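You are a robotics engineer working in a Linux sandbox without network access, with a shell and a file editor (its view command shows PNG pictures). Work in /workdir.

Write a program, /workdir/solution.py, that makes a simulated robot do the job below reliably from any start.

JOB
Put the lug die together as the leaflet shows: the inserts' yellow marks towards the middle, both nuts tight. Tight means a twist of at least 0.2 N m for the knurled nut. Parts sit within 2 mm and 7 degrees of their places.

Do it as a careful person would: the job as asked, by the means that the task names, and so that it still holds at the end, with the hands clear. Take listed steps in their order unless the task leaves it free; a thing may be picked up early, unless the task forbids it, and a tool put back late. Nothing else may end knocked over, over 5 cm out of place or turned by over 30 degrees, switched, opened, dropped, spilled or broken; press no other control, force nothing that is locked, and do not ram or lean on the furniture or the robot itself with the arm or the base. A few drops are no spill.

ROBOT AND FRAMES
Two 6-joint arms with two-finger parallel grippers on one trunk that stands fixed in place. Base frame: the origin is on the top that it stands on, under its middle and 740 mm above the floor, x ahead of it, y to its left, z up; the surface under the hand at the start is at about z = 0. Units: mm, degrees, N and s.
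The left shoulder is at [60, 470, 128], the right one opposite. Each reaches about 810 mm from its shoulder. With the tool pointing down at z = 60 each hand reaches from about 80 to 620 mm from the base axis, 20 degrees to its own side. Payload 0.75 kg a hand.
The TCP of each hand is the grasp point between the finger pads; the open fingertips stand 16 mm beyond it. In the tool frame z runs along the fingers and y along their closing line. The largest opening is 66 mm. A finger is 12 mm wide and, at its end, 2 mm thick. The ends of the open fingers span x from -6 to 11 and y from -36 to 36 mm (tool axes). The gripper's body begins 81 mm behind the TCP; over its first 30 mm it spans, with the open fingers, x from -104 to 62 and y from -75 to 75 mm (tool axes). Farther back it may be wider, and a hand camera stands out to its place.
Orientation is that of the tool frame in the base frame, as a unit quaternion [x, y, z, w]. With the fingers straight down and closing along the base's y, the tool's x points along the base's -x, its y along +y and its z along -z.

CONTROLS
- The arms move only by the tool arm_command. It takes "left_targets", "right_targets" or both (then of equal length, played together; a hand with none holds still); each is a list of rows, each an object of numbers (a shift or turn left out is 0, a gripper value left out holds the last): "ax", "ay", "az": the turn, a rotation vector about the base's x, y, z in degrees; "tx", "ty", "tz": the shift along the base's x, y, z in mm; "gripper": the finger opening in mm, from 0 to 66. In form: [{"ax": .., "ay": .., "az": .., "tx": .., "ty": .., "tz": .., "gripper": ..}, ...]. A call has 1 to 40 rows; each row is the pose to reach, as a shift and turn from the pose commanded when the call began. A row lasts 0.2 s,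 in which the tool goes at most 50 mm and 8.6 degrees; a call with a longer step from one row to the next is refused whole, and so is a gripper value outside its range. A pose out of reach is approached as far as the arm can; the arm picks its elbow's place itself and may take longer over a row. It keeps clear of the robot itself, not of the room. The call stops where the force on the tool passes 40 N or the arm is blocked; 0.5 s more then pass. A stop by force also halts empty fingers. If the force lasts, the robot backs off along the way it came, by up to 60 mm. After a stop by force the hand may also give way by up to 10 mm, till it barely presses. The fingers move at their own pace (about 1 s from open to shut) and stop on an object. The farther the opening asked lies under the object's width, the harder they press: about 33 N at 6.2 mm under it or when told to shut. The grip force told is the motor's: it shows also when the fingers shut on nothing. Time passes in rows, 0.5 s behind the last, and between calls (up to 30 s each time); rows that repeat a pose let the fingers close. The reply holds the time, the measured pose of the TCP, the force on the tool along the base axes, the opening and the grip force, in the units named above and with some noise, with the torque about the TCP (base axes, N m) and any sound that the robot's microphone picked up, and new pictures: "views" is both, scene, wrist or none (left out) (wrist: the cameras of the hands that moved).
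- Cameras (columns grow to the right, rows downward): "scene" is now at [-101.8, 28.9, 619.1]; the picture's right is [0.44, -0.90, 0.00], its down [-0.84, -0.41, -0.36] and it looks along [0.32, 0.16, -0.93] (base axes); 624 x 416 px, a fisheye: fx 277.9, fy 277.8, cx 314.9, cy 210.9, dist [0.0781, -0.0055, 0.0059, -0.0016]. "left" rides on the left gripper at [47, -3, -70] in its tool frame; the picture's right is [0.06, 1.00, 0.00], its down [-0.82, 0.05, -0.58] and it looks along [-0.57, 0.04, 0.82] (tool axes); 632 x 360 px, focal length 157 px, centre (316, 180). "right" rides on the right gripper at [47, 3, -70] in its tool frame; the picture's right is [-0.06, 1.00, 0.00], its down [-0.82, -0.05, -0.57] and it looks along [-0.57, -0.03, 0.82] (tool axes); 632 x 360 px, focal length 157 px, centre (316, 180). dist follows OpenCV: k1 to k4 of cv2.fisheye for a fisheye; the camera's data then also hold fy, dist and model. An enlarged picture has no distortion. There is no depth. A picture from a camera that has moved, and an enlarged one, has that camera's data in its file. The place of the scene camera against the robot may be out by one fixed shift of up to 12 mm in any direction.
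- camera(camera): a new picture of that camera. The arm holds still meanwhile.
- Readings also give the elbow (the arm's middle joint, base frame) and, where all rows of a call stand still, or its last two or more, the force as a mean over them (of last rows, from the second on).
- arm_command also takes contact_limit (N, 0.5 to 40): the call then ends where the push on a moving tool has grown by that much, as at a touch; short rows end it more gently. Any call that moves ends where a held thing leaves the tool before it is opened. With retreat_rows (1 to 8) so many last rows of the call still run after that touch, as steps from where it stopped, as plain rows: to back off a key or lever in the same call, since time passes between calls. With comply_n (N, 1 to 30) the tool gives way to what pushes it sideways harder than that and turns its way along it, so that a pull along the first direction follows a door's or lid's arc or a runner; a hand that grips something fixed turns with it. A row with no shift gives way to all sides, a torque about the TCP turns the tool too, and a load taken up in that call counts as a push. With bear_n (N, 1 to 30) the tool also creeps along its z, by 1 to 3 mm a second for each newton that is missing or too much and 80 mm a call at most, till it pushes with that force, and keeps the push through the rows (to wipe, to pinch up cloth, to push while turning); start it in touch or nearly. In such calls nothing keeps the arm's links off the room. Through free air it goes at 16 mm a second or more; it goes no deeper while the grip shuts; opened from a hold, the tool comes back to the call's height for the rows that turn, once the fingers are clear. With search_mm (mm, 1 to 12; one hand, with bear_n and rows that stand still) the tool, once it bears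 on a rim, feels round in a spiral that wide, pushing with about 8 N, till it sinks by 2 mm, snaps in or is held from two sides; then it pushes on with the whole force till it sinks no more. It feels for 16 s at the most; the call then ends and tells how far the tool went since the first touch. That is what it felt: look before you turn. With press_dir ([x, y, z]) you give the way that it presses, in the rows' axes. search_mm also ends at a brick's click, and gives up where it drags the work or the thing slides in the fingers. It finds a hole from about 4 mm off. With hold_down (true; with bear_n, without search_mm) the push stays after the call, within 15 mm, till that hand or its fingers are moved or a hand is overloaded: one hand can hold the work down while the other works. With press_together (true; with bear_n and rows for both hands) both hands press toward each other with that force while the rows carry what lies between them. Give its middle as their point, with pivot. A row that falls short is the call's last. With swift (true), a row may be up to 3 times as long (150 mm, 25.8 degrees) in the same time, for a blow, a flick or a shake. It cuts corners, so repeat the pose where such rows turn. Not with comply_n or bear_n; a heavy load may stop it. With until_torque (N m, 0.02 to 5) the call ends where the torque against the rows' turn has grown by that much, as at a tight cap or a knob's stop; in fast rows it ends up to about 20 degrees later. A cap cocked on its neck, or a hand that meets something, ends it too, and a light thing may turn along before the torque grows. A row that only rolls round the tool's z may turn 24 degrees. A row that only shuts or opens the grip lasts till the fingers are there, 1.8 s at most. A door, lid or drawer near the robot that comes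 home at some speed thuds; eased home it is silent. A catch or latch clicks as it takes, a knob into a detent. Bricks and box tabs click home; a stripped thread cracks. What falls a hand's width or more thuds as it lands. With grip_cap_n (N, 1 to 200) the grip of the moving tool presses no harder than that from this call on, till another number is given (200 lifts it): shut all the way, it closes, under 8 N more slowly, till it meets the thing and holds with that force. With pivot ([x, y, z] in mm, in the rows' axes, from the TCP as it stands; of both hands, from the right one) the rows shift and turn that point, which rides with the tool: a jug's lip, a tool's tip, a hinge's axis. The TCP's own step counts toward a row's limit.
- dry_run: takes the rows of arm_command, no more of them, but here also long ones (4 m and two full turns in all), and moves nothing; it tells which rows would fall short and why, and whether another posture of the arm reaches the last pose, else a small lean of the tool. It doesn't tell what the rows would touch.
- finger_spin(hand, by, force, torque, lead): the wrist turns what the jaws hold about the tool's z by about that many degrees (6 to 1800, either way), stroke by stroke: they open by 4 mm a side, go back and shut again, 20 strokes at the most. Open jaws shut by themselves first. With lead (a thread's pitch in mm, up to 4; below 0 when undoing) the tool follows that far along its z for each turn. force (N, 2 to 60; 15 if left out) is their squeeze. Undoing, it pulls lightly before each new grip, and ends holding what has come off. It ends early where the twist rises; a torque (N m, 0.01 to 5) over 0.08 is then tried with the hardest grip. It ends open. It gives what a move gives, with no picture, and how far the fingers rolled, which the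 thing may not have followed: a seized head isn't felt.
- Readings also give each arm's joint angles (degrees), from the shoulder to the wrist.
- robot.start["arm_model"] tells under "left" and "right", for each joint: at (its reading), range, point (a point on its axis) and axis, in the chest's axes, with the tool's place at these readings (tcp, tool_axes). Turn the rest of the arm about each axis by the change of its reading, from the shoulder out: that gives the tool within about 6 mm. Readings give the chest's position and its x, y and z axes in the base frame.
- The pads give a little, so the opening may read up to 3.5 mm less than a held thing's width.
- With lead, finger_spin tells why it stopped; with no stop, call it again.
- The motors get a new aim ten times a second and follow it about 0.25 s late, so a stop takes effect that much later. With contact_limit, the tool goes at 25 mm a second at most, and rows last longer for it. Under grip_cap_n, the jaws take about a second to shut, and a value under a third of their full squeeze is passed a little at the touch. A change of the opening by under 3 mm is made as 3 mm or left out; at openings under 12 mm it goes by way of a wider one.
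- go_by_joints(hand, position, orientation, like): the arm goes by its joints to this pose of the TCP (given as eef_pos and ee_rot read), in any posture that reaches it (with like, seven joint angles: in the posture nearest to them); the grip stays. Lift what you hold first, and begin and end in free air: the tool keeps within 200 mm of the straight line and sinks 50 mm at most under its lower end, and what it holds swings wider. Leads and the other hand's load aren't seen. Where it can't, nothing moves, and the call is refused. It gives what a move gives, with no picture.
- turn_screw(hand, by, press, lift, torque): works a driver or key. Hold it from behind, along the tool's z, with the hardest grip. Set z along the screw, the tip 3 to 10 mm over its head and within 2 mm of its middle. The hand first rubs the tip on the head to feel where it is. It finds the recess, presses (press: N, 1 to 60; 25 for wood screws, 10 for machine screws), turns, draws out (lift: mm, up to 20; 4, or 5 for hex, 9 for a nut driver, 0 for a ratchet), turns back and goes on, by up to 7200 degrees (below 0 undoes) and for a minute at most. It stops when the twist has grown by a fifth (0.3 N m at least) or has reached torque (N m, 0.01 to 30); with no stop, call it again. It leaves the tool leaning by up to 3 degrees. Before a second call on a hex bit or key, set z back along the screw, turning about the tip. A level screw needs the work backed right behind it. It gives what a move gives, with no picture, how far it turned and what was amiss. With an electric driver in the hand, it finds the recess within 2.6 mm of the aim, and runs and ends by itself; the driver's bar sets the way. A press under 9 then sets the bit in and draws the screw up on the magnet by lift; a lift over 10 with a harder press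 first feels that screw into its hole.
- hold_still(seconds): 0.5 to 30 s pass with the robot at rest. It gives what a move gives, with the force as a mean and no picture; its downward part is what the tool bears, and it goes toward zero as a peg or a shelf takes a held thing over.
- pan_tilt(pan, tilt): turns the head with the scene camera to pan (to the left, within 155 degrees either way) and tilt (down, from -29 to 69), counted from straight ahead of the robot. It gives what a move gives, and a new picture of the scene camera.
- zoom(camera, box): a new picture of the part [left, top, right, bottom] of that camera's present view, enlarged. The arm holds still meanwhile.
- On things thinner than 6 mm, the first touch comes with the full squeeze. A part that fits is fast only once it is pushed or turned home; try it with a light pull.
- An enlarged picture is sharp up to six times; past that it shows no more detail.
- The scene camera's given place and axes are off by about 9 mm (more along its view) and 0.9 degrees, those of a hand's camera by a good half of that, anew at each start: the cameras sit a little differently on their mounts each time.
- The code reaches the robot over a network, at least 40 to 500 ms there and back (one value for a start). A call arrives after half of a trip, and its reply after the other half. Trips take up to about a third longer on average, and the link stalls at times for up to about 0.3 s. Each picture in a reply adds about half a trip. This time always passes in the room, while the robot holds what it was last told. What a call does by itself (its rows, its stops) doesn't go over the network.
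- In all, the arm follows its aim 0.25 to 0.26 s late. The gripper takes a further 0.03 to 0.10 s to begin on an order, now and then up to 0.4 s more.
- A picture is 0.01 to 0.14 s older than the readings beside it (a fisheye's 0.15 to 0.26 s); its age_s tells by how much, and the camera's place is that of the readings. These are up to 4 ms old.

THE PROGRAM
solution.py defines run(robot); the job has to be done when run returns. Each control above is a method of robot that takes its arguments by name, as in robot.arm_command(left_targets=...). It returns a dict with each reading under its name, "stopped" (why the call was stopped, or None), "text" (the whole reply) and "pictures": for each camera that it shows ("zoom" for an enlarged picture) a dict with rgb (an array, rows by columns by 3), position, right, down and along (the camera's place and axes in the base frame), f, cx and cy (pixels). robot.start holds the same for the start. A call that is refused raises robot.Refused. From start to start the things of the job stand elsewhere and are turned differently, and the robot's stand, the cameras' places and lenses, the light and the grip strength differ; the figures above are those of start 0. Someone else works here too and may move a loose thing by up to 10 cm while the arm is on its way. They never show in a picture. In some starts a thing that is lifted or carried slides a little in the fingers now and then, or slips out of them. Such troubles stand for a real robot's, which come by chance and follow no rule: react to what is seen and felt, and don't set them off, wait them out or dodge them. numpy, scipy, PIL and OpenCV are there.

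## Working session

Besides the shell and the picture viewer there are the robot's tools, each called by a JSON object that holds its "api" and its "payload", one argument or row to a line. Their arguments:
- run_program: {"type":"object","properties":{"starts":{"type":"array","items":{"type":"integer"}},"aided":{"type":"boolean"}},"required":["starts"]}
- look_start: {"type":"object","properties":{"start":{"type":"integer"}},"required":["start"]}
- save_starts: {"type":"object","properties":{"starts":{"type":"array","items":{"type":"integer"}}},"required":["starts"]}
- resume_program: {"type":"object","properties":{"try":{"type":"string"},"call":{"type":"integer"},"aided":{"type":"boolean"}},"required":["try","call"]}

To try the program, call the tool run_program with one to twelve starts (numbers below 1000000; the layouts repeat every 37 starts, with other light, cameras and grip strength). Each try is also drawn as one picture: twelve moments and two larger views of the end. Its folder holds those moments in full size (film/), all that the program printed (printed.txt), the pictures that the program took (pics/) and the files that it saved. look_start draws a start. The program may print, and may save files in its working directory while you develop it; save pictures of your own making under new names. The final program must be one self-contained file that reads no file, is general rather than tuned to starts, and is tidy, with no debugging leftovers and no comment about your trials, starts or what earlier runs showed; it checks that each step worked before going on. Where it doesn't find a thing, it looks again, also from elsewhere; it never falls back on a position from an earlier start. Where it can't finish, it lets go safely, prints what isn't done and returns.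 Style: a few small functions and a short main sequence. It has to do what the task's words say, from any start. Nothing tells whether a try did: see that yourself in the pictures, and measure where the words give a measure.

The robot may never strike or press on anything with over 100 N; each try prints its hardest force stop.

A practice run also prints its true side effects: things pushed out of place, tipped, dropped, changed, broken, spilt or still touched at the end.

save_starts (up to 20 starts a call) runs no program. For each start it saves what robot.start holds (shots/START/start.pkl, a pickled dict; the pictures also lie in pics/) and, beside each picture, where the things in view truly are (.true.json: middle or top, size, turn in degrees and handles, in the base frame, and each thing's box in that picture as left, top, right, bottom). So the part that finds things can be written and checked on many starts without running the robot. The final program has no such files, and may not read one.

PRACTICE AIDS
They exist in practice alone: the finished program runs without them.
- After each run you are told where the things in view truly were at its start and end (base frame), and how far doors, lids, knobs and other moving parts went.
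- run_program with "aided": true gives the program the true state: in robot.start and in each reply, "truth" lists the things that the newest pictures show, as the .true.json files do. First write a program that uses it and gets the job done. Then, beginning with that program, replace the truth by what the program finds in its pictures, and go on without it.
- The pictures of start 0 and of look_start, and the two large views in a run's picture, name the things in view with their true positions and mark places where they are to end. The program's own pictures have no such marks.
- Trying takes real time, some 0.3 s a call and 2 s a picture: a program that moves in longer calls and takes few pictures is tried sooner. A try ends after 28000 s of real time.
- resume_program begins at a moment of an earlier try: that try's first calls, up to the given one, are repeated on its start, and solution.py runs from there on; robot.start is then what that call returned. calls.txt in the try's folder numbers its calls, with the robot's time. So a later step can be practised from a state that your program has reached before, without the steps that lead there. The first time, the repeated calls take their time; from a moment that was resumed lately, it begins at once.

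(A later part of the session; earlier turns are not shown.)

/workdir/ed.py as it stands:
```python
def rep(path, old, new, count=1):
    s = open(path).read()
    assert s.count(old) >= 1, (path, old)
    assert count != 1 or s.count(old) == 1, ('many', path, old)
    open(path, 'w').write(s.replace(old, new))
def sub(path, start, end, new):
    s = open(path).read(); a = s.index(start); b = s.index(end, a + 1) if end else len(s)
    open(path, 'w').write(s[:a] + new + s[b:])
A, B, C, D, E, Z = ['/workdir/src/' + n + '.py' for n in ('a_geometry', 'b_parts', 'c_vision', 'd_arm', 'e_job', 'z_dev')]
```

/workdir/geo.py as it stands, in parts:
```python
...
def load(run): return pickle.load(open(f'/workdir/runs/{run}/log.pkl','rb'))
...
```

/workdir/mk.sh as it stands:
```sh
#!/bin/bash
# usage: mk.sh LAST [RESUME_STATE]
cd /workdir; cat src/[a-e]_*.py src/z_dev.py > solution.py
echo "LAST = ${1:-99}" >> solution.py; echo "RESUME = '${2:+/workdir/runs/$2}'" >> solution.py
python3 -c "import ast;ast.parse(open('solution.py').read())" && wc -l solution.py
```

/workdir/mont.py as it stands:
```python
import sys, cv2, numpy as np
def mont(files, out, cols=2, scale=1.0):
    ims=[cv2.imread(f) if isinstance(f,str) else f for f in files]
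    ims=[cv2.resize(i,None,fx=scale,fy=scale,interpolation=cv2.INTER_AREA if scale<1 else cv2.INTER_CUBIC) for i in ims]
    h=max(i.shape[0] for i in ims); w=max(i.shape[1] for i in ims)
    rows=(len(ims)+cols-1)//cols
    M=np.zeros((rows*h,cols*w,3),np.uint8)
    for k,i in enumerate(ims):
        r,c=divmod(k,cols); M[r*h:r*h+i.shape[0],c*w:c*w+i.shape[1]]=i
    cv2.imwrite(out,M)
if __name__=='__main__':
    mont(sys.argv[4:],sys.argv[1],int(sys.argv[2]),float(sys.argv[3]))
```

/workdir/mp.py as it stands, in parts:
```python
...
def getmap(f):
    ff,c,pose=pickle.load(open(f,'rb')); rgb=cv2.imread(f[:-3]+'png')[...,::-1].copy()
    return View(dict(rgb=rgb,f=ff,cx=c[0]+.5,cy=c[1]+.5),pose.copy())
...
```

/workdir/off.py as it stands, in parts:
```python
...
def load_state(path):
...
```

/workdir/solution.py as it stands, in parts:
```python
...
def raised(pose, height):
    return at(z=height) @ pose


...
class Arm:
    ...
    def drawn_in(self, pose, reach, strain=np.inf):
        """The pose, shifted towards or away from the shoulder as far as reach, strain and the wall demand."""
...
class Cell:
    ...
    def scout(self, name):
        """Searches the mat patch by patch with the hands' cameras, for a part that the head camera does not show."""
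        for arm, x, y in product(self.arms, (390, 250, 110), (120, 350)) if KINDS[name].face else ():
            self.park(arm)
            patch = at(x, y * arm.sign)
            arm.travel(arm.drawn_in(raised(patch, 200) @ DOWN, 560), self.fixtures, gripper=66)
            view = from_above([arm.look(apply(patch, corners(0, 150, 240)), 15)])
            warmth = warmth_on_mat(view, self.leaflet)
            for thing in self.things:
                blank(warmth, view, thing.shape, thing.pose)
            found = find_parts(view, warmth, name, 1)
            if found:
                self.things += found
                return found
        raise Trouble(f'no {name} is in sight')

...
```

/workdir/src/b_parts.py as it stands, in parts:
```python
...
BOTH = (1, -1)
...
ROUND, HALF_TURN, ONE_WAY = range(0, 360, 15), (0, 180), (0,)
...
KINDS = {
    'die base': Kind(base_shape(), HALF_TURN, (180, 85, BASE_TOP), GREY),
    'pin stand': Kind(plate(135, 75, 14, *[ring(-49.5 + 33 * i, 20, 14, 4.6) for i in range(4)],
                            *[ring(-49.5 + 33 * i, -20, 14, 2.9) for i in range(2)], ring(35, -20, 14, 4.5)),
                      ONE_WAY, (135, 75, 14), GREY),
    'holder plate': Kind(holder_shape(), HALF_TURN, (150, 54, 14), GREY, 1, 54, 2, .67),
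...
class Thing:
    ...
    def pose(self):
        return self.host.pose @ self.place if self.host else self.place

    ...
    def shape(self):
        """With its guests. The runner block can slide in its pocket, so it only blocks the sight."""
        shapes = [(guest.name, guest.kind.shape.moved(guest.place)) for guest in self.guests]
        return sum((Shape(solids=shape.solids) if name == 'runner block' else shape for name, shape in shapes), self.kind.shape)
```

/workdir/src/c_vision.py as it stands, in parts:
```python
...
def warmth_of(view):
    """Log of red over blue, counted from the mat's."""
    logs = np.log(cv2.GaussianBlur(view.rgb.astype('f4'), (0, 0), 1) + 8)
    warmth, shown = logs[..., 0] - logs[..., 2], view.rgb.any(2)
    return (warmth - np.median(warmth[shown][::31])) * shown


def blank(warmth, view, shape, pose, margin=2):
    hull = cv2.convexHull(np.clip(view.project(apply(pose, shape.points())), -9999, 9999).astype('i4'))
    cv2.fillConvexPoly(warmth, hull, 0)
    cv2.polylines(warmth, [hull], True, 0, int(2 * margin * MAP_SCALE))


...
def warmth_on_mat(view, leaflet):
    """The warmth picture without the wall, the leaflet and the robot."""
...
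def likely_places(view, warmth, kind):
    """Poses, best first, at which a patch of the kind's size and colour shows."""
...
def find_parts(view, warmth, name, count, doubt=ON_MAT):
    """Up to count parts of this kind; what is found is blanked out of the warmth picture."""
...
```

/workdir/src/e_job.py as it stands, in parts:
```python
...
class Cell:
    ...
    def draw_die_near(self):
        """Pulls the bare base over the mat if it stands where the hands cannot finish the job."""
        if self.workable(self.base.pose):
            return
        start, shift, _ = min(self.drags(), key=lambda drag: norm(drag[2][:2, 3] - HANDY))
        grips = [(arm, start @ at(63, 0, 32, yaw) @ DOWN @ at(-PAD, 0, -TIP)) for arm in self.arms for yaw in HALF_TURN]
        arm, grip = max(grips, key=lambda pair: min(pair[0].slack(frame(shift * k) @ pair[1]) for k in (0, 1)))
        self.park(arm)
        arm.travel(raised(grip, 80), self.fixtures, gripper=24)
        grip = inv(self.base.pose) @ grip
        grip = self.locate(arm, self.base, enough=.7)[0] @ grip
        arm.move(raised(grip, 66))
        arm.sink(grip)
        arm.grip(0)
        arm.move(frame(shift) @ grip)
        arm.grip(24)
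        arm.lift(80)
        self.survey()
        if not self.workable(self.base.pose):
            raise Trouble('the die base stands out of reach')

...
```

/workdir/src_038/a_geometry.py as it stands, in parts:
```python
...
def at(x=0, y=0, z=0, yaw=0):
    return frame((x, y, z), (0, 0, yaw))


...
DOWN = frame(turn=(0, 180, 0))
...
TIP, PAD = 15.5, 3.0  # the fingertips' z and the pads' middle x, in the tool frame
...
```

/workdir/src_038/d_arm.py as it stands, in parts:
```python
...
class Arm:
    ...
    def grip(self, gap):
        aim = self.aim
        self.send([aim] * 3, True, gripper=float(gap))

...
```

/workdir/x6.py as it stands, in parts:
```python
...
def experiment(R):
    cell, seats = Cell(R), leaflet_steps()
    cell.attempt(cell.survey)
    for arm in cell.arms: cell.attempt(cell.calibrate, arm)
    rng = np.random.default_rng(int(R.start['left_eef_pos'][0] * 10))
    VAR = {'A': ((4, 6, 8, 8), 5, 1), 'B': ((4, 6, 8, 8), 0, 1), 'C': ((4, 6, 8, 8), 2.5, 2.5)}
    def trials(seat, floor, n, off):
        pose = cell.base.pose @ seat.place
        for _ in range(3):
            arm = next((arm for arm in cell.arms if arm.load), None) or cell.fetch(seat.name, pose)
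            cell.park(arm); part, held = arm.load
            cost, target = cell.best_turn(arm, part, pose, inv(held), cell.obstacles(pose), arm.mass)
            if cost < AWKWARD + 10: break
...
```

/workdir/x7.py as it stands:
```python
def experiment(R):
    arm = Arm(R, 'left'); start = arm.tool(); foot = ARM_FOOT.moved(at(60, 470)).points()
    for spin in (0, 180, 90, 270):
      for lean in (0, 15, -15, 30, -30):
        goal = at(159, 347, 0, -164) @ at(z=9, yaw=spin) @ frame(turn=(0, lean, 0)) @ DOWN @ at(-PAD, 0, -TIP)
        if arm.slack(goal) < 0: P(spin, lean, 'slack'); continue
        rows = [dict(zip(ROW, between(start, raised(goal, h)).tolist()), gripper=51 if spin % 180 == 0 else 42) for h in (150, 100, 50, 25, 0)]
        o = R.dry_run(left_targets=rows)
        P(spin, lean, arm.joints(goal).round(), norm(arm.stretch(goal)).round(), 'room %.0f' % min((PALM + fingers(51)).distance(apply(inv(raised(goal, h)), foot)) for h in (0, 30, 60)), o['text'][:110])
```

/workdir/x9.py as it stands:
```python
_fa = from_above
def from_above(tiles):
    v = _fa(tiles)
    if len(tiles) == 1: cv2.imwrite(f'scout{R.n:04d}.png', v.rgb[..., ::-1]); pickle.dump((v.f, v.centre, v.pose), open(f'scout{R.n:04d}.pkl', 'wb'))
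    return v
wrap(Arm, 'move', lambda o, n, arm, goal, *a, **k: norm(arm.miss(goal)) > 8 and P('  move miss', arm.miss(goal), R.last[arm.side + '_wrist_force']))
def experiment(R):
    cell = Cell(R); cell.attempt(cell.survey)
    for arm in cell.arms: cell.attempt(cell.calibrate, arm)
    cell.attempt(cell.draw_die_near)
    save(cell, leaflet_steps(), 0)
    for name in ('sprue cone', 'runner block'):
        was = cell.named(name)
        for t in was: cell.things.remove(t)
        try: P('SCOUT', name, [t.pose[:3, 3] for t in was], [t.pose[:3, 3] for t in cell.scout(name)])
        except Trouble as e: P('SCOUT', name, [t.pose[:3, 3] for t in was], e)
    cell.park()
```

{"api": "run_program", "payload": {
  "starts": [20,57,117,21],
  "aided": true
}}

```text
start 20: the program ran to its end; ended at 399 s after 275 calls; force stops 0; side effects: none; picture: runs/040_start20/film.png
truly, at the start (base frame, mm): die base middle [111.0, 240.0, 43.0], turned -97.0 degrees; spacer rail middle [271.0, -147.0, 17.0], turned -20.0 degrees; spacer rail middle [475.0, 275.0, 17.0], turned -167.0 degrees; ejector plate middle [324.0, 381.0, 5.0], turned 50.0 degrees; return spring middle [364.0, -47.0, 12.0], turned 132.0 degrees; return spring middle [352.0, -114.0, 12.0], turned 76.0 degrees; holder plate middle [316.0, 230.0, 7.0], turned -1.0 degrees; runner block middle [262.0, 21.0, 8.0], turned 9.0 degrees; cavity insert middle [203.0, 29.0, 8.0], turned -139.0 degrees; cavity insert middle [409.0, 72.0, 8.0], turned 54.0 degrees; sprue cone middle [287.0, -83.0, 15.0], turned -149.0 degrees; washer middle [250.0, -247.0, 15.0], turned -117.0 degrees; washer middle [227.0, -292.0, 15.0], turned -117.0 degrees; knurled nut middle [336.0, -350.0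, 11.0], turned 61.0 degrees; knurled nut middle [279.0, -34.0, 11.0], turned 90.0 degrees; die leaflet middle [585.0, 0.0, 133.0], turned -90.0 degrees
truly, at the end (base frame, mm): die base middle [113.0, 221.0, 43.0], turned -94.0 degrees; spacer rail middle [271.0, -147.0, 17.0], turned -20.0 degrees; spacer rail middle [475.0, 275.0, 17.0], turned -167.0 degrees; ejector plate middle [324.0, 381.0, 5.0], turned 50.0 degrees; return spring middle [364.0, -47.0, 12.0], turned 132.0 degrees; return spring middle [352.0, -114.0, 12.0], turned 76.0 degrees; holder plate middle [316.0, 230.0, 7.0], turned -1.0 degrees; runner block middle [262.0, 21.0, 8.0], turned 9.0 degrees; cavity insert middle [203.0, 29.0, 8.0], turned -139.0 degrees; cavity insert middle [409.0, 72.0, 8.0], turned 54.0 degrees; sprue cone middle [287.0, -83.0, 15.0], turned -149.0 degrees; washer middle [250.0, -247.0, 15.0], turned -117.0 degrees; washer middle [227.0, -292.0, 15.0], turned -117.0 degrees; knurled nut middle [336.0, -350.0, 11.0], turned 61.0 degrees; knurled nut middle [279.0, -34.0, 11.0], turned 90.0 degrees; washer rest middle [238.0, -269.0, 8.0], turned -117.0 degrees
 {self.side} arm was stopped: {reply['stopped']}")
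<run_path>.Trouble: the left arm was stopped: stopped in row 5 (left hand): the held thing left the tool; the commanded pose is now the measured one

start 57: the program ran to its end; ended at 411 s after 274 calls; force stops 0; side effects: none; picture: runs/040_start57/film.png
truly, at the start (base frame, mm): die base middle [111.0, 240.0, 43.0], turned -97.0 degrees; spacer rail middle [271.0, -147.0, 17.0], turned -20.0 degrees; spacer rail middle [475.0, 275.0, 17.0], turned -167.0 degrees; ejector plate middle [324.0, 381.0, 5.0], turned 50.0 degrees; return spring middle [364.0, -47.0, 12.0], turned 132.0 degrees; return spring middle [352.0, -114.0, 12.0], turned 76.0 degrees; holder plate middle [316.0, 230.0, 7.0], turned -1.0 degrees; runner block middle [262.0, 21.0, 8.0], turned 9.0 degrees; cavity insert middle [203.0, 29.0, 8.0], turned -139.0 degrees; cavity insert middle [409.0, 72.0, 8.0], turned 54.0 degrees; sprue cone middle [287.0, -83.0, 15.0], turned -149.0 degrees; washer middle [250.0, -247.0, 15.0], turned -117.0 degrees; washer middle [227.0, -292.0, 15.0], turned -117.0 degrees; knurled nut middle [336.0, -350.0, 11.0], turned 61.0 degrees; knurled nut middle [279.0, -34.0, 11.0], turned 90.0 degrees; die leaflet middle [585.0, 0.0, 133.0], turned -90.0 degrees
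truly, at the end (base frame, mm): die base middle [113.0, 234.0, 43.0], turned -95.0 degrees; spacer rail middle [271.0, -147.0, 17.0], turned -20.0 degrees; spacer rail middle [475.0, 275.0, 17.0], turned -167.0 degrees; ejector plate middle [324.0, 381.0, 5.0], turned 50.0 degrees; return spring middle [364.0, -47.0, 12.0], turned 132.0 degrees; return spring middle [352.0, -114.0, 12.0], turned 76.0 degrees; holder plate middle [316.0, 230.0, 7.0], turned -1.0 degrees; runner block middle [262.0, 21.0, 8.0], turned 9.0 degrees; cavity insert middle [203.0, 29.0, 8.0], turned -139.0 degrees; cavity insert middle [409.0, 72.0, 8.0], turned 54.0 degrees; sprue cone middle [287.0, -83.0, 15.0], turned -149.0 degrees; washer middle [250.0, -247.0, 15.0], turned -117.0 degrees; washer middle [227.0, -292.0, 15.0], turned -117.0 degrees; knurled nut middle [336.0, -350.0, 11.0], turned 61.0 degrees; knurled nut middle [279.0, -34.0, 11.0], turned 90.0 degrees; washer rest middle [238.0, -269.0, 8.0], turned -117.0 degrees
 {self.side} arm was stopped: {reply['stopped']}")
<run_path>.Trouble: the left arm was stopped: stopped in row 5 (left hand): the held thing left the tool; the commanded pose is now the measured one

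start 117: the program ran to its end; ended at 244 s after 152 calls; force stops 0; side effects: none; picture: runs/040_start117/film.png
truly, at the start (base frame, mm): die base middle [231.0, -34.0, 43.0], turned -108.0 degrees; spacer rail middle [239.0, 386.0, 17.0], turned 132.0 degrees; spacer rail middle [196.0, 198.0, 17.0], turned 152.0 degrees; ejector plate middle [341.0, 171.0, 5.0], turned -79.0 degrees; ejector pin middle [275.0, -216.0, 32.0], turned -107.0 degrees; ejector pin middle [265.0, -248.0, 32.0], turned -107.0 degrees; ejector pin middle [255.0, -280.0, 32.0], turned -107.0 degrees; ejector pin middle [246.0, -311.0, 32.0], turned -107.0 degrees; return spring middle [314.0, -397.0, 12.0], turned 122.0 degrees; holder plate middle [432.0, -12.0, 7.0], turned -84.0 degrees; runner block middle [242.0, 273.0, 8.0], turned 123.0 degrees; cavity insert middle [434.0, 149.0, 8.0], turned 44.0 degrees; cavity insert middle [405.0, 327.0, 8.0], turned 61.0 degrees; core pin middle [236.0, -205.0, 17.0], turned -107.0 degrees; core pin middle [227.0, -236.0, 17.0], turned -107.0 degrees; sprue cone middle [460.0, -118.0, 15.0], turned -156.0 degrees
truly, at the end (base frame, mm): die base middle [231.0, -34.0, 43.0], turned -108.0 degrees; spacer rail middle [239.0, 386.0, 17.0], turned 132.0 degrees; spacer rail middle [196.0, 198.0, 17.0], turned 152.0 degrees; ejector plate middle [341.0, 171.0, 5.0], turned -79.0 degrees; ejector pin middle [275.0, -216.0, 32.0], turned -107.0 degrees; ejector pin middle [265.0, -248.0, 32.0], turned -107.0 degrees; ejector pin middle [255.0, -280.0, 32.0], turned -107.0 degrees; ejector pin middle [246.0, -311.0, 32.0], turned -107.0 degrees; return spring middle [314.0, -397.0, 12.0], turned 122.0 degrees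; holder plate middle [432.0, -12.0, 7.0], turned -84.0 degrees; runner block middle [242.0, 273.0, 8.0], turned 123.0 degrees; cavity insert middle [434.0, 149.0, 8.0], turned 44.0 degrees; cavity insert middle [405.0, 327.0, 8.0], turned 61.0 degrees; core pin middle [236.0, -205.0, 17.0], turned -107.0 degrees; core pin middle [227.0, -236.0, 17.0], turned -107.0 degrees; sprue cone middle [460.0, -118.0, 15.0], turned -156.0 degrees

start 21: the program ran to its end; ended at 276 s after 137 calls; force stops 0; side effects: none; picture: runs/040_start21/film.png
truly, at the start (base frame, mm): die base middle [215.0, 17.0, 43.0], turned -96.0 degrees; spacer rail middle [208.0, 166.0, 17.0], turned -176.0 degrees; spacer rail middle [231.0, 412.0, 17.0], turned 140.0 degrees; ejector plate middle [329.0, 252.0, 5.0], turned -49.0 degrees; return spring middle [356.0, -33.0, 12.0], turned 107.0 degrees; return spring middle [160.0, 144.0, 12.0], turned 129.0 degrees; holder plate middle [431.0, -55.0, 7.0], turned 96.0 degrees; runner block middle [113.0, 255.0, 8.0], turned -132.0 degrees; cavity insert middle [374.0, 396.0, 8.0], turned 44.0 degrees; cavity insert middle [481.0, 264.0, 8.0], turned -111.0 degrees; sprue cone middle [316.0, -193.0, 15.0], turned -154.0 degrees; washer middle [245.0, -245.0, 15.0], turned -68.0 degrees; washer middle [264.0, -291.0, 15.0], turned -68.0 degrees; knurled nut middle [347.0, -77.0, 11.0], turned -161.0 degrees; knurled nut middle [179.0, -112.0, 11.0], turned -98.0 degrees; washer rest middle [254.0, -268.0, 8.0], turned -68.0 degrees
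truly, at the end (base frame, mm): die base middle [215.0, 17.0, 43.0], turned -96.0 degrees; spacer rail middle [208.0, 166.0, 17.0], turned -176.0 degrees; spacer rail middle [231.0, 412.0, 17.0], turned 140.0 degrees; ejector plate middle [329.0, 252.0, 5.0], turned -49.0 degrees; return spring middle [356.0, -33.0, 12.0], turned 107.0 degrees; return spring middle [160.0, 144.0, 12.0], turned 129.0 degrees; holder plate middle [431.0, -55.0, 7.0], turned 96.0 degrees; runner block middle [113.0, 255.0, 8.0], turned -132.0 degrees; cavity insert middle [374.0, 396.0, 8.0], turned 44.0 degrees; cavity insert middle [481.0, 264.0, 8.0], turned -111.0 degrees; sprue cone middle [316.0, -193.0, 15.0], turned -154.0 degrees; washer middle [245.0, -245.0, 15.0], turned -68.0 degrees; washer middle [264.0, -291.0, 15.0], turned -68.0 degrees; knurled nut middle [347.0, -77.0, 11.0], turned -161.0 degrees; knurled nut middle [179.0, -112.0, 11.0], turned -98.0 degrees; washer rest middle [254.0, -268.0, 8.0], turned -68.0 degrees
```

```bash
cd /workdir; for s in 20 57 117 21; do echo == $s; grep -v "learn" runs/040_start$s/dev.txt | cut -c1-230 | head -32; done
```

```text
== 20
[19] SURVEY 15 [('die', 114, 239, 83), ('pin', 122, -266, -74), ('hol', 319, 226, -1), ('eje', 328, 377, 50), ('was', 236, -272, 62), ('ins', 409, 68, 53), ('ins', 204, 27, -140), ('rai', 269, -150, 160), ('rai', 478, 269, 12), ('
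[109]   fit 35 locate met 0.90 n 356 f 354 [ 0.08  0.19 -0.27 -0.16 -0.12 -0.02]
[123]   sink -0.65 in 13 [-0.   -0.27 -0.65 -0.46 -0.13 -0.17] F [0.9, -0.4, 3.6] gate 
[124]   grip 0 -> 7.6
[125]   !! arm_command stopped in row 5 (left hand): the held thing left the tool; the commanded pose is now the measured one []
[125] TROUBLE draw_die_near Trouble the left arm was stopped: stopped in row 5 (left hand): the held thing left the tool; the commanded pose is now the measured one 
[125] RECOVER
[126]   grip 10.0 -> 10.1
[127]   move miss [-0.12 -3.28  8.67] [0.2, -2.7, -1.1]
[143] SURVEY 15 [('die', 114, 236, 83), ('pin', 122, -266, -74), ('hol', 319, 226, -1), ('eje', 328, 377, 50), ('was', 236, -272, 63), ('ins', 409, 68, 53), ('ins', 204, 27, -140), ('rai', 269, -150, 160), ('rai', 478, 269, 12), (
[147]   fit 36 locate met 0.92 n 353 f 360 [ 0.05  0.02 -0.28 -0.18 -0.12 -0.09]
[161]   sink -0.67 in 13 [ 0.06 -1.08 -0.67 -0.78 -0.26  0.05] F [0.4, -1.2, 4.8] gate 
[162]   grip 0 -> 7.6
[163]   !! arm_command stopped in row 5 (left hand): the held thing left the tool; the commanded pose is now the measured one []
[163] TROUBLE draw_die_near Trouble the left arm was stopped: stopped in row 5 (left hand): the held thing left the tool; the commanded pose is now the measured one 
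[163] RECOVER
[164]   grip 10.0 -> 10.1
[165]   move miss [-0.23 -3.56  7.55] [-1.4, 5.1, -1.7]
[181] SURVEY 15 [('die', 115, 232, 84), ('pin', 122, -266, -74), ('hol', 319, 226, -1), ('eje', 328, 377, 50), ('was', 236, -272, 62), ('ins', 409, 68, 53), ('ins', 204, 27, -140), ('rai', 269, -150, 160), ('rai', 478, 269, 12), (
[185]   fit 37 locate met 0.96 n 354 f 362 [-0.01 -0.07 -0.26 -0.21 -0.06 -0.04]
[198]   sink 0.18 in 12 [ 0.45 -0.44  0.18 -0.71 -0.07  0.23] F [1.0, -0.9, 4.5] gate 
[199]   grip 0 -> 7.6
[200]   !! arm_command stopped in row 6 (left hand): the held thing left the tool; the commanded pose is now the measured one []
[200] TROUBLE draw_die_near Trouble the left arm was stopped: stopped in row 6 (left hand): the held thing left the tool; the commanded pose is now the measured one 
[200] RECOVER
[201]   grip 10.0 -> 10.1
[202]   move miss [ 0.68 -4.48  6.95] [-1.0, -2.6, 0.1]
[218] SURVEY 15 [('die', 115, 227, 85), ('pin', 122, -266, -74), ('hol', 319, 226, -1), ('eje', 328, 377, 50), ('was', 236, -272, 63), ('ins', 409, 68, 53), ('ins', 204, 27, -140), ('rai', 269, -150, 160), ('rai', 478, 269, 12), (
[222]   fit 38 locate met 0.91 n 354 f 364 [-0.17 -0.07 -0.39 -0.2  -0.09 -0.04]
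[235]   sink 0.24 in 12 [-0.72  0.3   0.24 -0.81 -0.17  0.06] F [-0.5, -1.3, 4.3] gate 
[236]   grip 0 -> 7.6
[237]   !! arm_command stopped in row 5 (left hand): the held thing left the tool; the commanded pose is now the measured one []
== 57
[19] SURVEY 15 [('die', 113, 240, 83), ('pin', 123, -263, -74), ('hol', 318, 229, -1), ('eje', 327, 380, 50), ('was', 236, -269, 63), ('ins', 409, 71, 53), ('ins', 203, 28, -140), ('rai', 270, -147, 160), ('rai', 477, 273, 12), ('
[107]   fit 121 locate met 0.91 n 346 f 377 [-0.06 -0.16 -0.25 -0.24  0.01 -0.06]
[120]   sink 0.11 in 12 [ 0.17  0.39  0.11 -0.38 -0.26  0.14] F [-0.8, 0.6, 3.6] gate 
[121]   grip 0 -> 7.8
[122]   !! arm_command stopped in row 5 (left hand): the held thing left the tool; the commanded pose is now the measured one []
[122] TROUBLE draw_die_near Trouble the left arm was stopped: stopped in row 5 (left hand): the held thing left the tool; the commanded pose is now the measured one 
[122] RECOVER
[123]   grip 10.0 -> 10.0
[140] SURVEY 15 [('die', 113, 239, 83), ('pin', 123, -263, -74), ('hol', 318, 229, -1), ('eje', 327, 380, 50), ('was', 236, -269, 63), ('ins', 409, 71, 53), ('ins', 203, 28, -140), ('rai', 270, -147, 160), ('rai', 477, 273, 12), (
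[144]   fit 122 locate met 0.89 n 345 f 374 [-0.09 -0.25 -0.43 -0.22 -0.11 -0.04]
[160]   sink -0.15 in 15 [-0.39  0.46 -0.15 -0.56 -0.02  0.28] F [-0.3, -0.9, 3.7] gate 
[161]   grip 0 -> 7.8
[162]   !! arm_command stopped in row 5 (left hand): the held thing left the tool; the commanded pose is now the measured one []
[162] TROUBLE draw_die_near Trouble the left arm was stopped: stopped in row 5 (left hand): the held thing left the tool; the commanded pose is now the measured one 
[162] RECOVER
[163]   grip 10.0 -> 10.0
[164]   move miss [-0.02 -4.31  7.36] [0.1, -1.1, -1.3]
[180] SURVEY 15 [('die', 114, 237, 84), ('pin', 123, -263, -74), ('hol', 318, 229, -1), ('eje', 327, 380, 50), ('was', 236, -269, 63), ('ins', 409, 71, 54), ('ins', 203, 28, -140), ('rai', 270, -147, 160), ('rai', 477, 273, 12), (
[184]   fit 123 locate met 0.93 n 346 f 376 [-0.41 -0.15 -0.36 -0.19  0.06 -0.05]
[197]   sink 0.17 in 12 [-0.16  0.34  0.17 -0.49 -0.31 -0.13] F [-0.4, -0.2, 3.7] gate 
[198]   grip 0 -> 7.8
[199]   !! arm_command stopped in row 5 (left hand): the held thing left the tool; the commanded pose is now the measured one []
[199] TROUBLE draw_die_near Trouble the left arm was stopped: stopped in row 5 (left hand): the held thing left the tool; the commanded pose is now the measured one 
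[199] RECOVER
[200]   grip 10.0 -> 10.0
[201]   move miss [ 0.29 -3.53  7.55] [-0.8, -2.6, -1.8]
[217] SURVEY 15 [('die', 114, 236, 84), ('pin', 123, -263, -74), ('hol', 318, 229, -1), ('eje', 327, 380, 50), ('was', 236, -269, 63), ('ins', 409, 71, 54), ('ins', 203, 28, -140), ('rai', 270, -147, 160), ('rai', 477, 273, 12), (
[221]   fit 124 locate met 0.93 n 345 f 380 [-0.18 -0.27 -0.33 -0.25 -0.02 -0.11]
[235]   sink -0.47 in 13 [ 0.35  0.3  -0.47 -0.72 -0.07  0.25] F [-0.5, -1.1, 5.1] gate 
[236]   grip 0 -> 7.8
[237]   !! arm_command stopped in row 5 (left hand): the held thing left the tool; the commanded pose is now the measured one []
[237] TROUBLE draw_die_near Trouble the left arm was stopped: stopped in row 5 (left hand): the held thing left the tool; the commanded pose is now the measured one 
== 117
[45] SURVEY 14 [('die', 231, -33, 73), ('pin', 242, -258, -106), ('hol', 431, -9, 97), ('eje', 339, 172, 102), ('was', 336, -242, 92), ('ins', 401, 329, 61), ('ins', 431, 151, 44), ('rai', 194, 199, 153), ('rai', 236, 387, 132), (
[137] SCOUT sprue cone [] [array([345.27, -75.84,   0.  ])]
[149] SCOUT runner block [array([240.01, 274.13,   0.  ])] [array([240.34, 273.52,   0.  ])]
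== 21
[19] SURVEY 15 [('die', 216, 12, 83), ('pin', 154, -228, -94), ('hol', 429, -65, 95), ('eje', 334, 244, 129), ('was', 248, -274, 111), ('ins', 383, 386, 42), ('ins', 485, 252, -112), ('rai', 241, 407, 138), ('rai', 212, 161, 3), (
[114] SCOUT sprue cone [array([ 311.37, -199.89,   -0.  ])] [array([347.41, 150.55,   0.  ])]
[134] SCOUT runner block [array([119.34, 252.99,   0.  ])] [array([119.4 , 252.74,   0.  ])]
```

```bash
cd /workdir; python3 - <<'E'
from off import *
for n,name,k,o in pickle.load(open('runs/040_start20/log.pkl','rb')):
    if n in (123,124,125,162,163): print(n,len(k['left_targets']),k['left_targets'][4:5],o['left_eef_pos'],o['left_wrist_force'],o['left_finger_gap'],o['left_gripper_force'])
ims=[]
for f in sorted(glob.glob('runs/040_start117/scout*.png')+glob.glob('runs/040_start21/scout*.png')):
    im=cv2.imread(f); ys,xs=np.nonzero(im.any(2)); c=im[ys.min():ys.max(),xs.min():xs.max()]
    t=np.zeros((400,620,3),'u1'); c=c[:400,:620]; t[:c.shape[0],:c.shape[1]]=c; cv2.putText(t,f[9:],(5,390),0,.6,(0,255,255),1); ims.append(t)
print(len(ims)); ims=ims[:12]
while len(ims)%3: ims.append(ims[0]*0)
cv2.imwrite('t.png',np.vstack([np.hstack(ims[i:i+3]) for i in range(0,len(ims),3)]))
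E
```

```text
123 2 [] [102.3, 171.3, 45.1] [0.9, -0.4, 3.6] 23.8 0.0
124 3 [] [102.6, 171.4, 44.6] [1.5, 3.8, 8.7] 7.6 32.4
125 31 [{'tx': 5.2731027716552035, 'ty': -63.32189089922531, 'tz': 2.250382130941091, 'ax': 0.09732353010955942, 'ay': -0.10029679318947107, 'az': 0.07382913711469419}] [106.1, 116.3, 43.6] [0.1, -1.1, -0.3] 0.0 25.9
162 3 [] [103.4, 167.0, 44.9] [0.6, 1.1, 6.3] 7.6 32.6
163 31 [{'tx': 4.146209333422263, 'ty': -63.3788772116817, 'tz': 1.866961564265921, 'ax': -0.05347359125852517, 'ay': -0.1231943765402961, 'az': -0.1312590602016816}] [108.1, 112.0, 43.7] [0.4, -0.4, -0.5] 0.0 26.1
15
```

View /workdir/t.png

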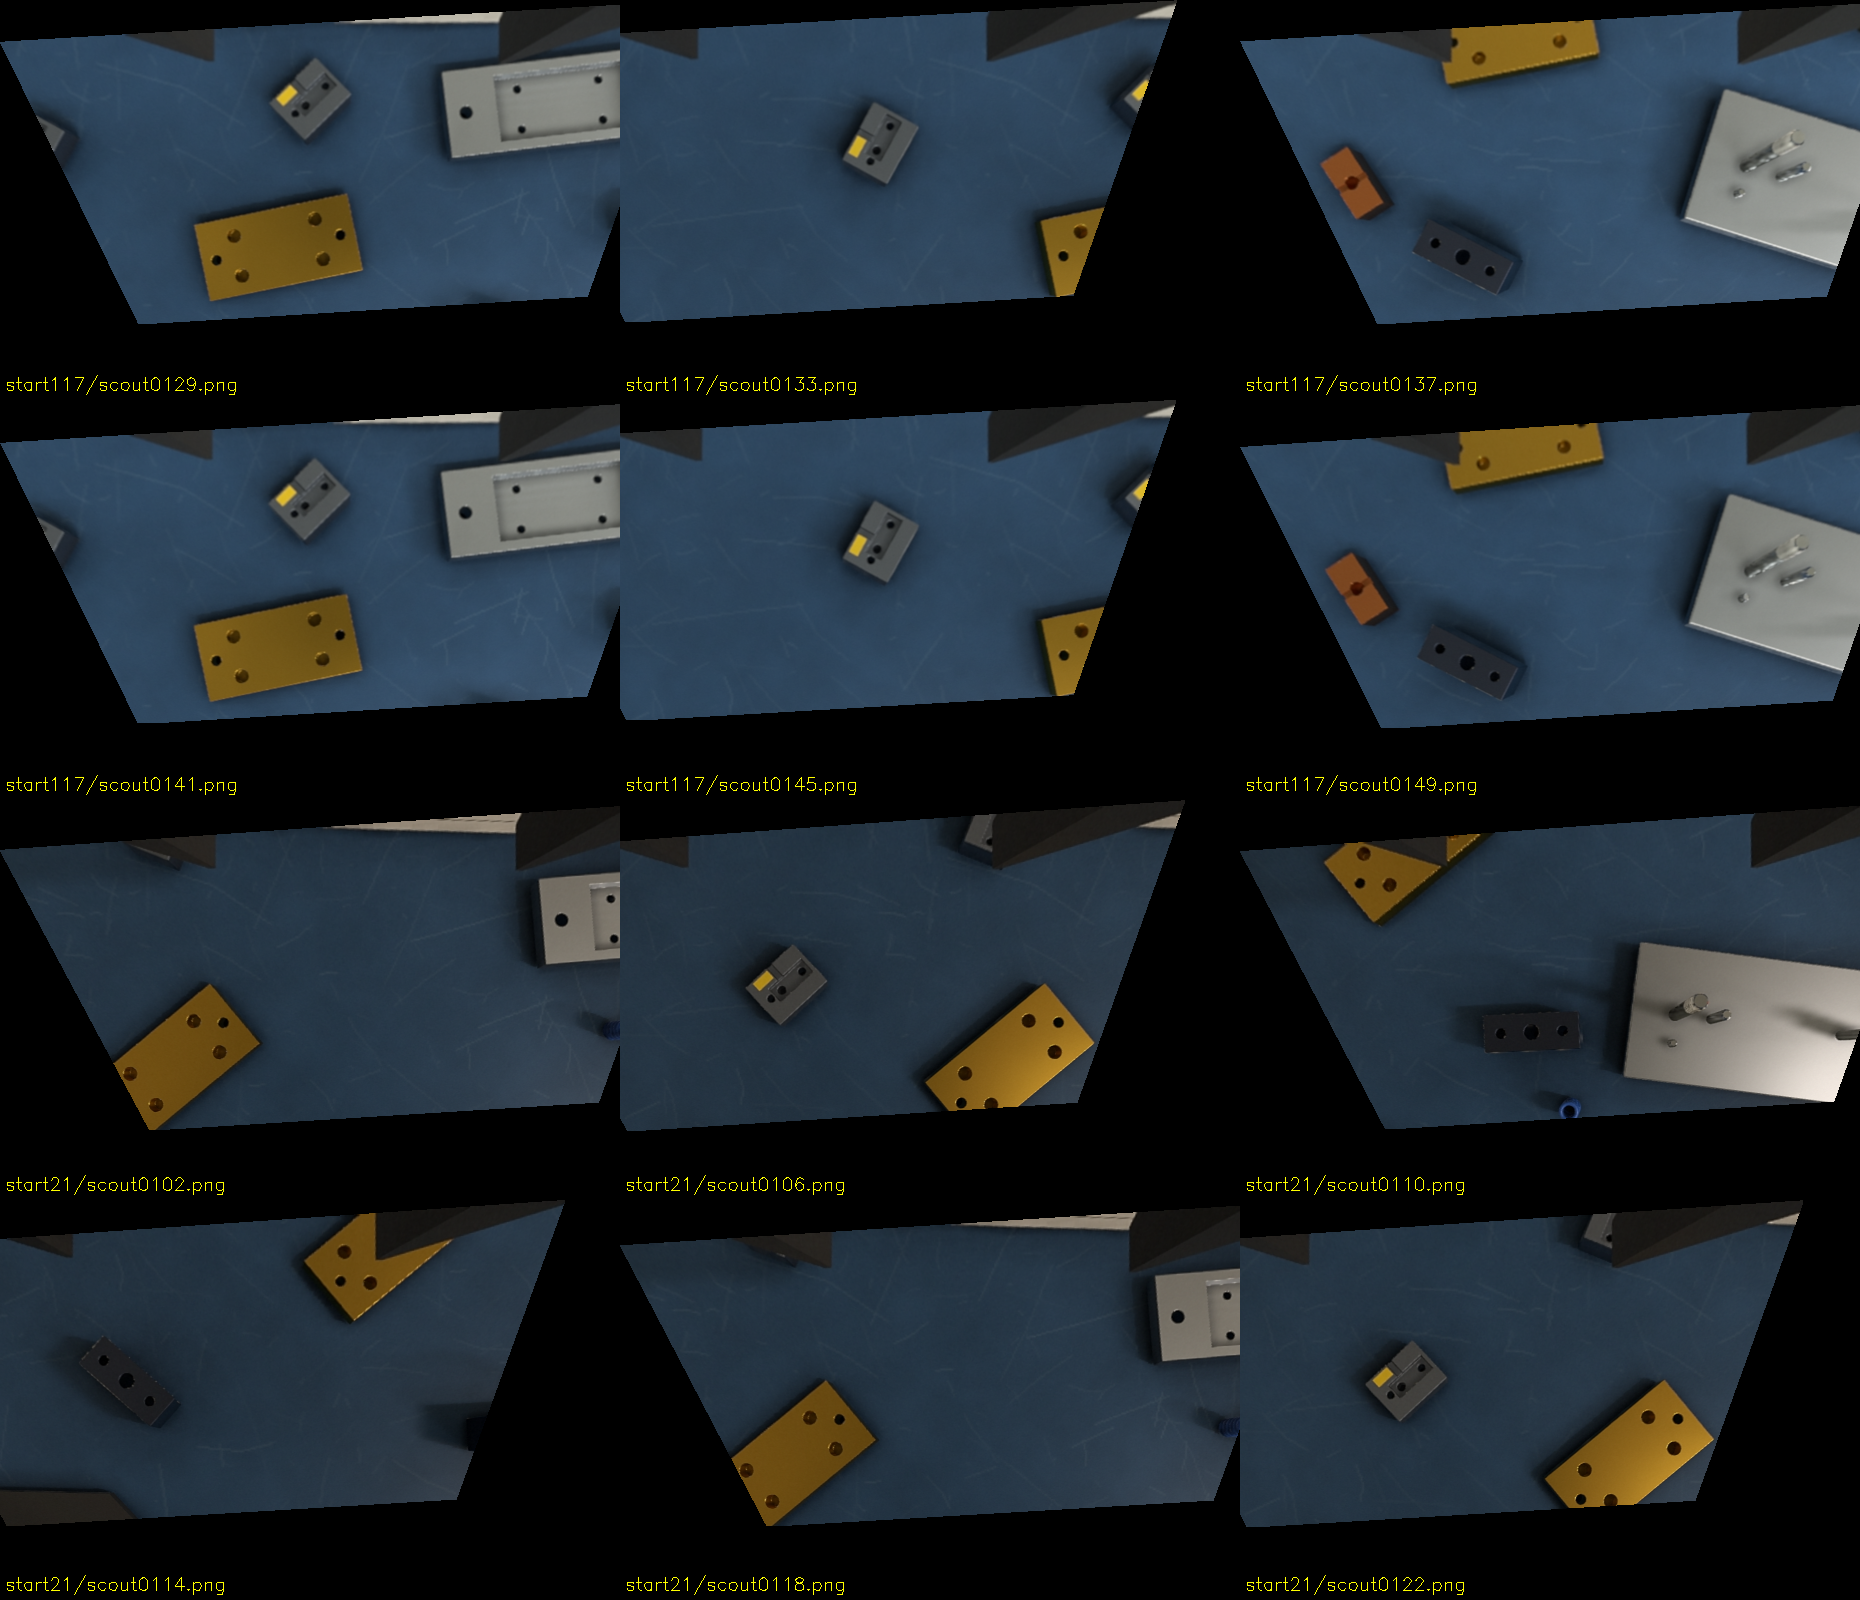

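```bash
cd /workdir; python3 - <<'E'
from ed import *
rep(C, "logs[..., 0] - logs[..., 2], view.rgb.any(2)", "logs[..., 0] - logs[..., 2], cv2.erode(view.rgb.max(2), np.ones((13, 13), 'u1')) > 0")
rep(E, "start @ at(63, 0, 32, yaw) @ DOWN @ at(-PAD, 0, -TIP)) for arm in self.arms for yaw in HALF_TURN]", "start @ at(63, 0, 36, 90 * s) @ DOWN @ at(-PAD, 0, -TIP)) for arm in self.arms for s in BOTH]")
rep(E, "gripper=24)", "gripper=17)"); rep(E, "arm.grip(24)", "arm.grip(17)")
E
cat > t4.py <<'E'
from mp import *
for s in (117,21):
    cell=load_state(f'runs/040_start{s}/state00.pkl')[0]
    for f in sorted(glob.glob(f'runs/040_start{s}/scout*.pkl')):
        v=getmap(f); w=warmth_on_mat(v,cell.leaflet)
        for t in cell.things: blank(w,v,t.shape,t.pose)
        print(f[-8:],[(n,[(p[:2,3].round(),round(sc,2)) for p,sc in likely_places(v,w,KINDS[n])],[t.pose[:2,3] for t in find_parts(v,w.copy(),n,1)]) for n in ('sprue cone','rail','spring','insert')])
E
python3 t4.py
```

```text
0129.pkl [('sprue cone', [(array([464.,  -6.]), 0.77), (array([462., 237.]), 0.76), (array([452.,  35.]), 0.67), (array([454., 208.]), 0.66), (array([464.,  33.]), 0.63)], []), ('rail', [], []), ('spring', [], []), ('insert', [], [])]
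0133.pkl [('sprue cone', [(array([462., 467.]), 0.76), (array([464., 226.]), 0.73), (array([454., 440.]), 0.67), (array([453., 263.]), 0.67), (array([476., 234.]), 0.65)], []), ('rail', [(array([465., 246.]), 0.63)], []), ('spring', [], []), ('insert', [(array([472., 241.]), 0.64)], [])]
0137.pkl [('sprue cone', [(array([323., 241.]), 0.77), (array([315., 217.]), 0.71), (array([312.,  33.]), 0.67), (array([339., -29.]), 0.66), (array([335.,  33.]), 0.63)], []), ('rail', [(array([326.,  10.]), 0.81)], []), ('spring', [], []), ('insert', [(array([331.,   9.]), 0.68)], [])]
0141.pkl [('sprue cone', [(array([464.,  -2.]), 0.78), (array([462., 234.]), 0.77), (array([454., 208.]), 0.67), (array([452.,  33.]), 0.64), (array([464.,  33.]), 0.63)], []), ('rail', [], []), ('spring', [], []), ('insert', [], [])]
0145.pkl [('sprue cone', [(array([462., 467.]), 0.77), (array([464., 221.]), 0.77), (array([425., 331.]), 0.69), (array([453., 438.]), 0.68), (array([476., 234.]), 0.67)], []), ('rail', [(array([463., 239.]), 0.65)], []), ('spring', [], []), ('insert', [(array([472., 239.]), 0.66)], [])]
0149.pkl [('sprue cone', [(array([323., 236.]), 0.78), (array([317., 218.]), 0.71), (array([341., -30.]), 0.68), (array([314.,  30.]), 0.67), (array([337.,  30.]), 0.62)], []), ('rail', [(array([329.,   7.]), 0.81)], []), ('spring', [], []), ('insert', [(array([333.,   7.]), 0.65)], [])]
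0102.pkl [('sprue cone', [(array([463.,  -8.]), 0.77), (array([465., 212.]), 0.67), (array([453., 213.]), 0.67), (array([452.,  29.]), 0.66), (array([464.,  29.]), 0.63)], []), ('rail', [], []), ('spring', [], []), ('insert', [], [])]
0106.pkl [('sprue cone', [(array([462., 473.]), 0.76), (array([457., 245.]), 0.73), (array([469., 207.]), 0.71), (array([454., 445.]), 0.67), (array([481., 214.]), 0.65)], []), ('rail', [(array([470., 226.]), 0.59)], []), ('spring', [], []), ('insert', [(array([477., 219.]), 0.59)], [])]
0110.pkl [('sprue cone', [(array([343., -55.]), 0.71), (array([313.,  29.]), 0.67), (array([330., -29.]), 0.65), (array([336.,  29.]), 0.61), (array([340., -15.]), 0.58)], []), ('rail', [(array([326.,   8.]), 0.83)], []), ('spring', [], []), ('insert', [(array([333.,   4.]), 0.71)], [])]
0114.pkl [('sprue cone', [(array([174., 417.]), 0.82), (array([342., 172.]), 0.79), (array([322., 457.]), 0.77), (array([321., 442.]), 0.68), (array([340., 200.]), 0.66)], []), ('rail', [], []), ('spring', [], []), ('insert', [], [])]
0118.pkl [('sprue cone', [(array([462., -16.]), 0.77), (array([449.,  31.]), 0.67), (array([452., 212.]), 0.65), (array([465., 212.]), 0.65), (array([454., 223.]), 0.64)], []), ('rail', [(array([453.,   8.]), 0.53)], []), ('spring', [], []), ('insert', [], [])]
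0122.pkl [('sprue cone', [(array([469., 202.]), 0.79), (array([462., 472.]), 0.76), (array([456., 246.]), 0.74), (array([454., 445.]), 0.67), (array([479., 214.]), 0.64)], []), ('rail', [(array([467., 228.]), 0.6)], []), ('spring', [], []), ('insert', [(array([474., 221.]), 0.58)], [])]
0126.pkl [('sprue cone', [(array([342., -55.]), 0.69), (array([311.,  29.]), 0.66), (array([337.,  28.]), 0.61), (array([340., -15.]), 0.58), (array([328., -28.]), 0.55)], []), ('rail', [(array([326.,   5.]), 0.83)], []), ('spring', [], []), ('insert', [(array([333.,   4.]), 0.75)], [])]
0130.pkl [('sprue cone', [(array([174., 417.]), 0.87), (array([343., 164.]), 0.79), (array([322., 462.]), 0.78), (array([331., 202.]), 0.72), (array([316., 442.]), 0.67)], []), ('rail', [], []), ('spring', [], []), ('insert', [], [])]
0134.pkl [('sprue cone', [(array([182., 242.]), 0.79), (array([174., 214.]), 0.66), (array([181., 231.]), 0.5)], []), ('rail', [], []), ('spring', [], []), ('insert', [], [])]
```

```bash
cd /workdir; python3 - <<'E'
from ed import *
rep(E, "arm.drawn_in(raised(patch, 200) @ DOWN, 560)", "arm.drawn_in(patch @ at(35, 0, 200) @ DOWN, 580)")
E
sed -i "s/for name in ('sprue cone', 'runner block'):/for name in ('sprue cone',):/" x9.py; ./mk.sh 0; cat x9.py >> solution.py
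```

```text
1640 solution.py
```

{"api": "run_program", "payload": {
  "starts": [20,57,117],
  "aided": true
}}

```text
start 20: the program ran to its end; ended at 327 s after 186 calls; force stops 0; side effects: none; picture: runs/041_start20/film.png
truly, at the start (base frame, mm): die base middle [111.0, 240.0, 43.0], turned -97.0 degrees; spacer rail middle [271.0, -147.0, 17.0], turned -20.0 degrees; spacer rail middle [475.0, 275.0, 17.0], turned -167.0 degrees; ejector plate middle [324.0, 381.0, 5.0], turned 50.0 degrees; return spring middle [364.0, -47.0, 12.0], turned 132.0 degrees; return spring middle [352.0, -114.0, 12.0], turned 76.0 degrees; holder plate middle [316.0, 230.0, 7.0], turned -1.0 degrees; runner block middle [262.0, 21.0, 8.0], turned 9.0 degrees; cavity insert middle [203.0, 29.0, 8.0], turned -139.0 degrees; cavity insert middle [409.0, 72.0, 8.0], turned 54.0 degrees; sprue cone middle [287.0, -83.0, 15.0], turned -149.0 degrees; washer middle [250.0, -247.0, 15.0], turned -117.0 degrees; washer middle [227.0, -292.0, 15.0], turned -117.0 degrees; knurled nut middle [336.0, -350.0, 11.0], turned 61.0 degrees; knurled nut middle [279.0, -34.0, 11.0], turned 90.0 degrees; die leaflet middle [585.0, 0.0, 133.0], turned -90.0 degrees
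truly, at the end (base frame, mm): die base middle [121.0, 76.0, 43.0], turned -91.0 degrees; spacer rail middle [271.0, -147.0, 17.0], turned -20.0 degrees; spacer rail middle [475.0, 275.0, 17.0], turned -167.0 degrees; ejector plate middle [324.0, 381.0, 5.0], turned 50.0 degrees; return spring middle [364.0, -47.0, 12.0], turned 132.0 degrees; return spring middle [352.0, -114.0, 12.0], turned 76.0 degrees; holder plate middle [316.0, 230.0, 7.0], turned -1.0 degrees; runner block middle [262.0, 21.0, 8.0], turned 9.0 degrees; cavity insert middle [203.0, 29.0, 8.0], turned -139.0 degrees; cavity insert middle [409.0, 72.0, 8.0], turned 54.0 degrees; sprue cone middle [287.0, -83.0, 15.0], turned -149.0 degrees; washer middle [250.0, -247.0, 15.0], turned -117.0 degrees; washer middle [227.0, -292.0, 15.0], turned -117.0 degrees; knurled nut middle [336.0, -350.0, 11.0], turned 61.0 degrees; knurled nut middle [279.0, -34.0, 11.0], turned 90.0 degrees; washer rest middle [238.0, -269.0, 8.0], turned -117.0 degrees

start 57: the program ran to its end; ended at 335 s after 185 calls; force stops 0; side effects: none; picture: runs/041_start57/film.png
truly, at the start (base frame, mm): die base middle [111.0, 240.0, 43.0], turned -97.0 degrees; spacer rail middle [271.0, -147.0, 17.0], turned -20.0 degrees; spacer rail middle [475.0, 275.0, 17.0], turned -167.0 degrees; ejector plate middle [324.0, 381.0, 5.0], turned 50.0 degrees; return spring middle [364.0, -47.0, 12.0], turned 132.0 degrees; return spring middle [352.0, -114.0, 12.0], turned 76.0 degrees; holder plate middle [316.0, 230.0, 7.0], turned -1.0 degrees; runner block middle [262.0, 21.0, 8.0], turned 9.0 degrees; cavity insert middle [203.0, 29.0, 8.0], turned -139.0 degrees; cavity insert middle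 [409.0, 72.0, 8.0], turned 54.0 degrees; sprue cone middle [287.0, -83.0, 15.0], turned -149.0 degrees; washer middle [250.0, -247.0, 15.0], turned -117.0 degrees; washer middle [227.0, -292.0, 15.0], turned -117.0 degrees; knurled nut middle [336.0, -350.0, 11.0], turned 61.0 degrees; knurled nut middle [279.0, -34.0, 11.0], turned 90.0 degrees; die leaflet middle [585.0, 0.0, 133.0], turned -90.0 degrees
truly, at the end (base frame, mm): die base middle [107.0, 80.0, 43.0], turned -99.0 degrees; spacer rail middle [271.0, -147.0, 17.0], turned -20.0 degrees; spacer rail middle [475.0, 275.0, 17.0], turned -167.0 degrees; ejector plate middle [324.0, 381.0, 5.0], turned 50.0 degrees; return spring middle [364.0, -47.0, 12.0], turned 132.0 degrees; return spring middle [352.0, -114.0, 12.0], turned 76.0 degrees; holder plate middle [316.0, 230.0, 7.0], turned -1.0 degrees; runner block middle [262.0, 21.0, 8.0], turned 9.0 degrees; cavity insert middle [203.0, 29.0, 8.0], turned -139.0 degrees; cavity insert middle [409.0, 72.0, 8.0], turned 54.0 degrees; sprue cone middle [287.0, -83.0, 15.0], turned -149.0 degrees; washer middle [250.0, -247.0, 15.0], turned -117.0 degrees; washer middle [227.0, -292.0, 15.0], turned -117.0 degrees; knurled nut middle [336.0, -350.0, 11.0], turned 61.0 degrees; knurled nut middle [279.0, -34.0, 11.0], turned 90.0 degrees; washer rest middle [238.0, -269.0, 8.0], turned -117.0 degrees

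start 117: the program ran to its end; ended at 244 s after 133 calls; force stops 0; side effects: none; picture: runs/041_start117/film.png
truly, at the start (base frame, mm): die base middle [231.0, -34.0, 43.0], turned -108.0 degrees; spacer rail middle [239.0, 386.0, 17.0], turned 132.0 degrees; spacer rail middle [196.0, 198.0, 17.0], turned 152.0 degrees; ejector plate middle [341.0, 171.0, 5.0], turned -79.0 degrees; ejector pin middle [275.0, -216.0, 32.0], turned -107.0 degrees; ejector pin middle [265.0, -248.0, 32.0], turned -107.0 degrees; ejector pin middle [255.0, -280.0, 32.0], turned -107.0 degrees; ejector pin middle [246.0, -311.0, 32.0], turned -107.0 degrees; return spring middle [314.0, -397.0, 12.0], turned 122.0 degrees; holder plate middle [432.0, -12.0, 7.0], turned -84.0 degrees; runner block middle [242.0, 273.0, 8.0], turned 123.0 degrees; cavity insert middle [434.0, 149.0, 8.0], turned 44.0 degrees; cavity insert middle [405.0, 327.0, 8.0], turned 61.0 degrees; core pin middle [236.0, -205.0, 17.0], turned -107.0 degrees; core pin middle [227.0, -236.0, 17.0], turned -107.0 degrees; sprue cone middle [460.0, -118.0, 15.0], turned -156.0 degrees
truly, at the end (base frame, mm): die base middle [231.0, -34.0, 43.0], turned -108.0 degrees; spacer rail middle [239.0, 386.0, 17.0], turned 132.0 degrees; spacer rail middle [196.0, 198.0, 17.0], turned 152.0 degrees; ejector plate middle [341.0, 171.0, 5.0], turned -79.0 degrees; ejector pin middle [275.0, -216.0, 32.0], turned -107.0 degrees; ejector pin middle [265.0, -248.0, 32.0], turned -107.0 degrees; ejector pin middle [255.0, -280.0, 32.0], turned -107.0 degrees; ejector pin middle [246.0, -311.0, 32.0], turned -107.0 degrees; return spring middle [314.0, -397.0, 12.0], turned 122.0 degrees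; holder plate middle [432.0, -12.0, 7.0], turned -84.0 degrees; runner block middle [242.0, 273.0, 8.0], turned 123.0 degrees; cavity insert middle [434.0, 149.0, 8.0], turned 44.0 degrees; cavity insert middle [405.0, 327.0, 8.0], turned 61.0 degrees; core pin middle [236.0, -205.0, 17.0], turned -107.0 degrees; core pin middle [227.0, -236.0, 17.0], turned -107.0 degrees; sprue cone middle [460.0, -118.0, 15.0], turned -156.0 degrees
```

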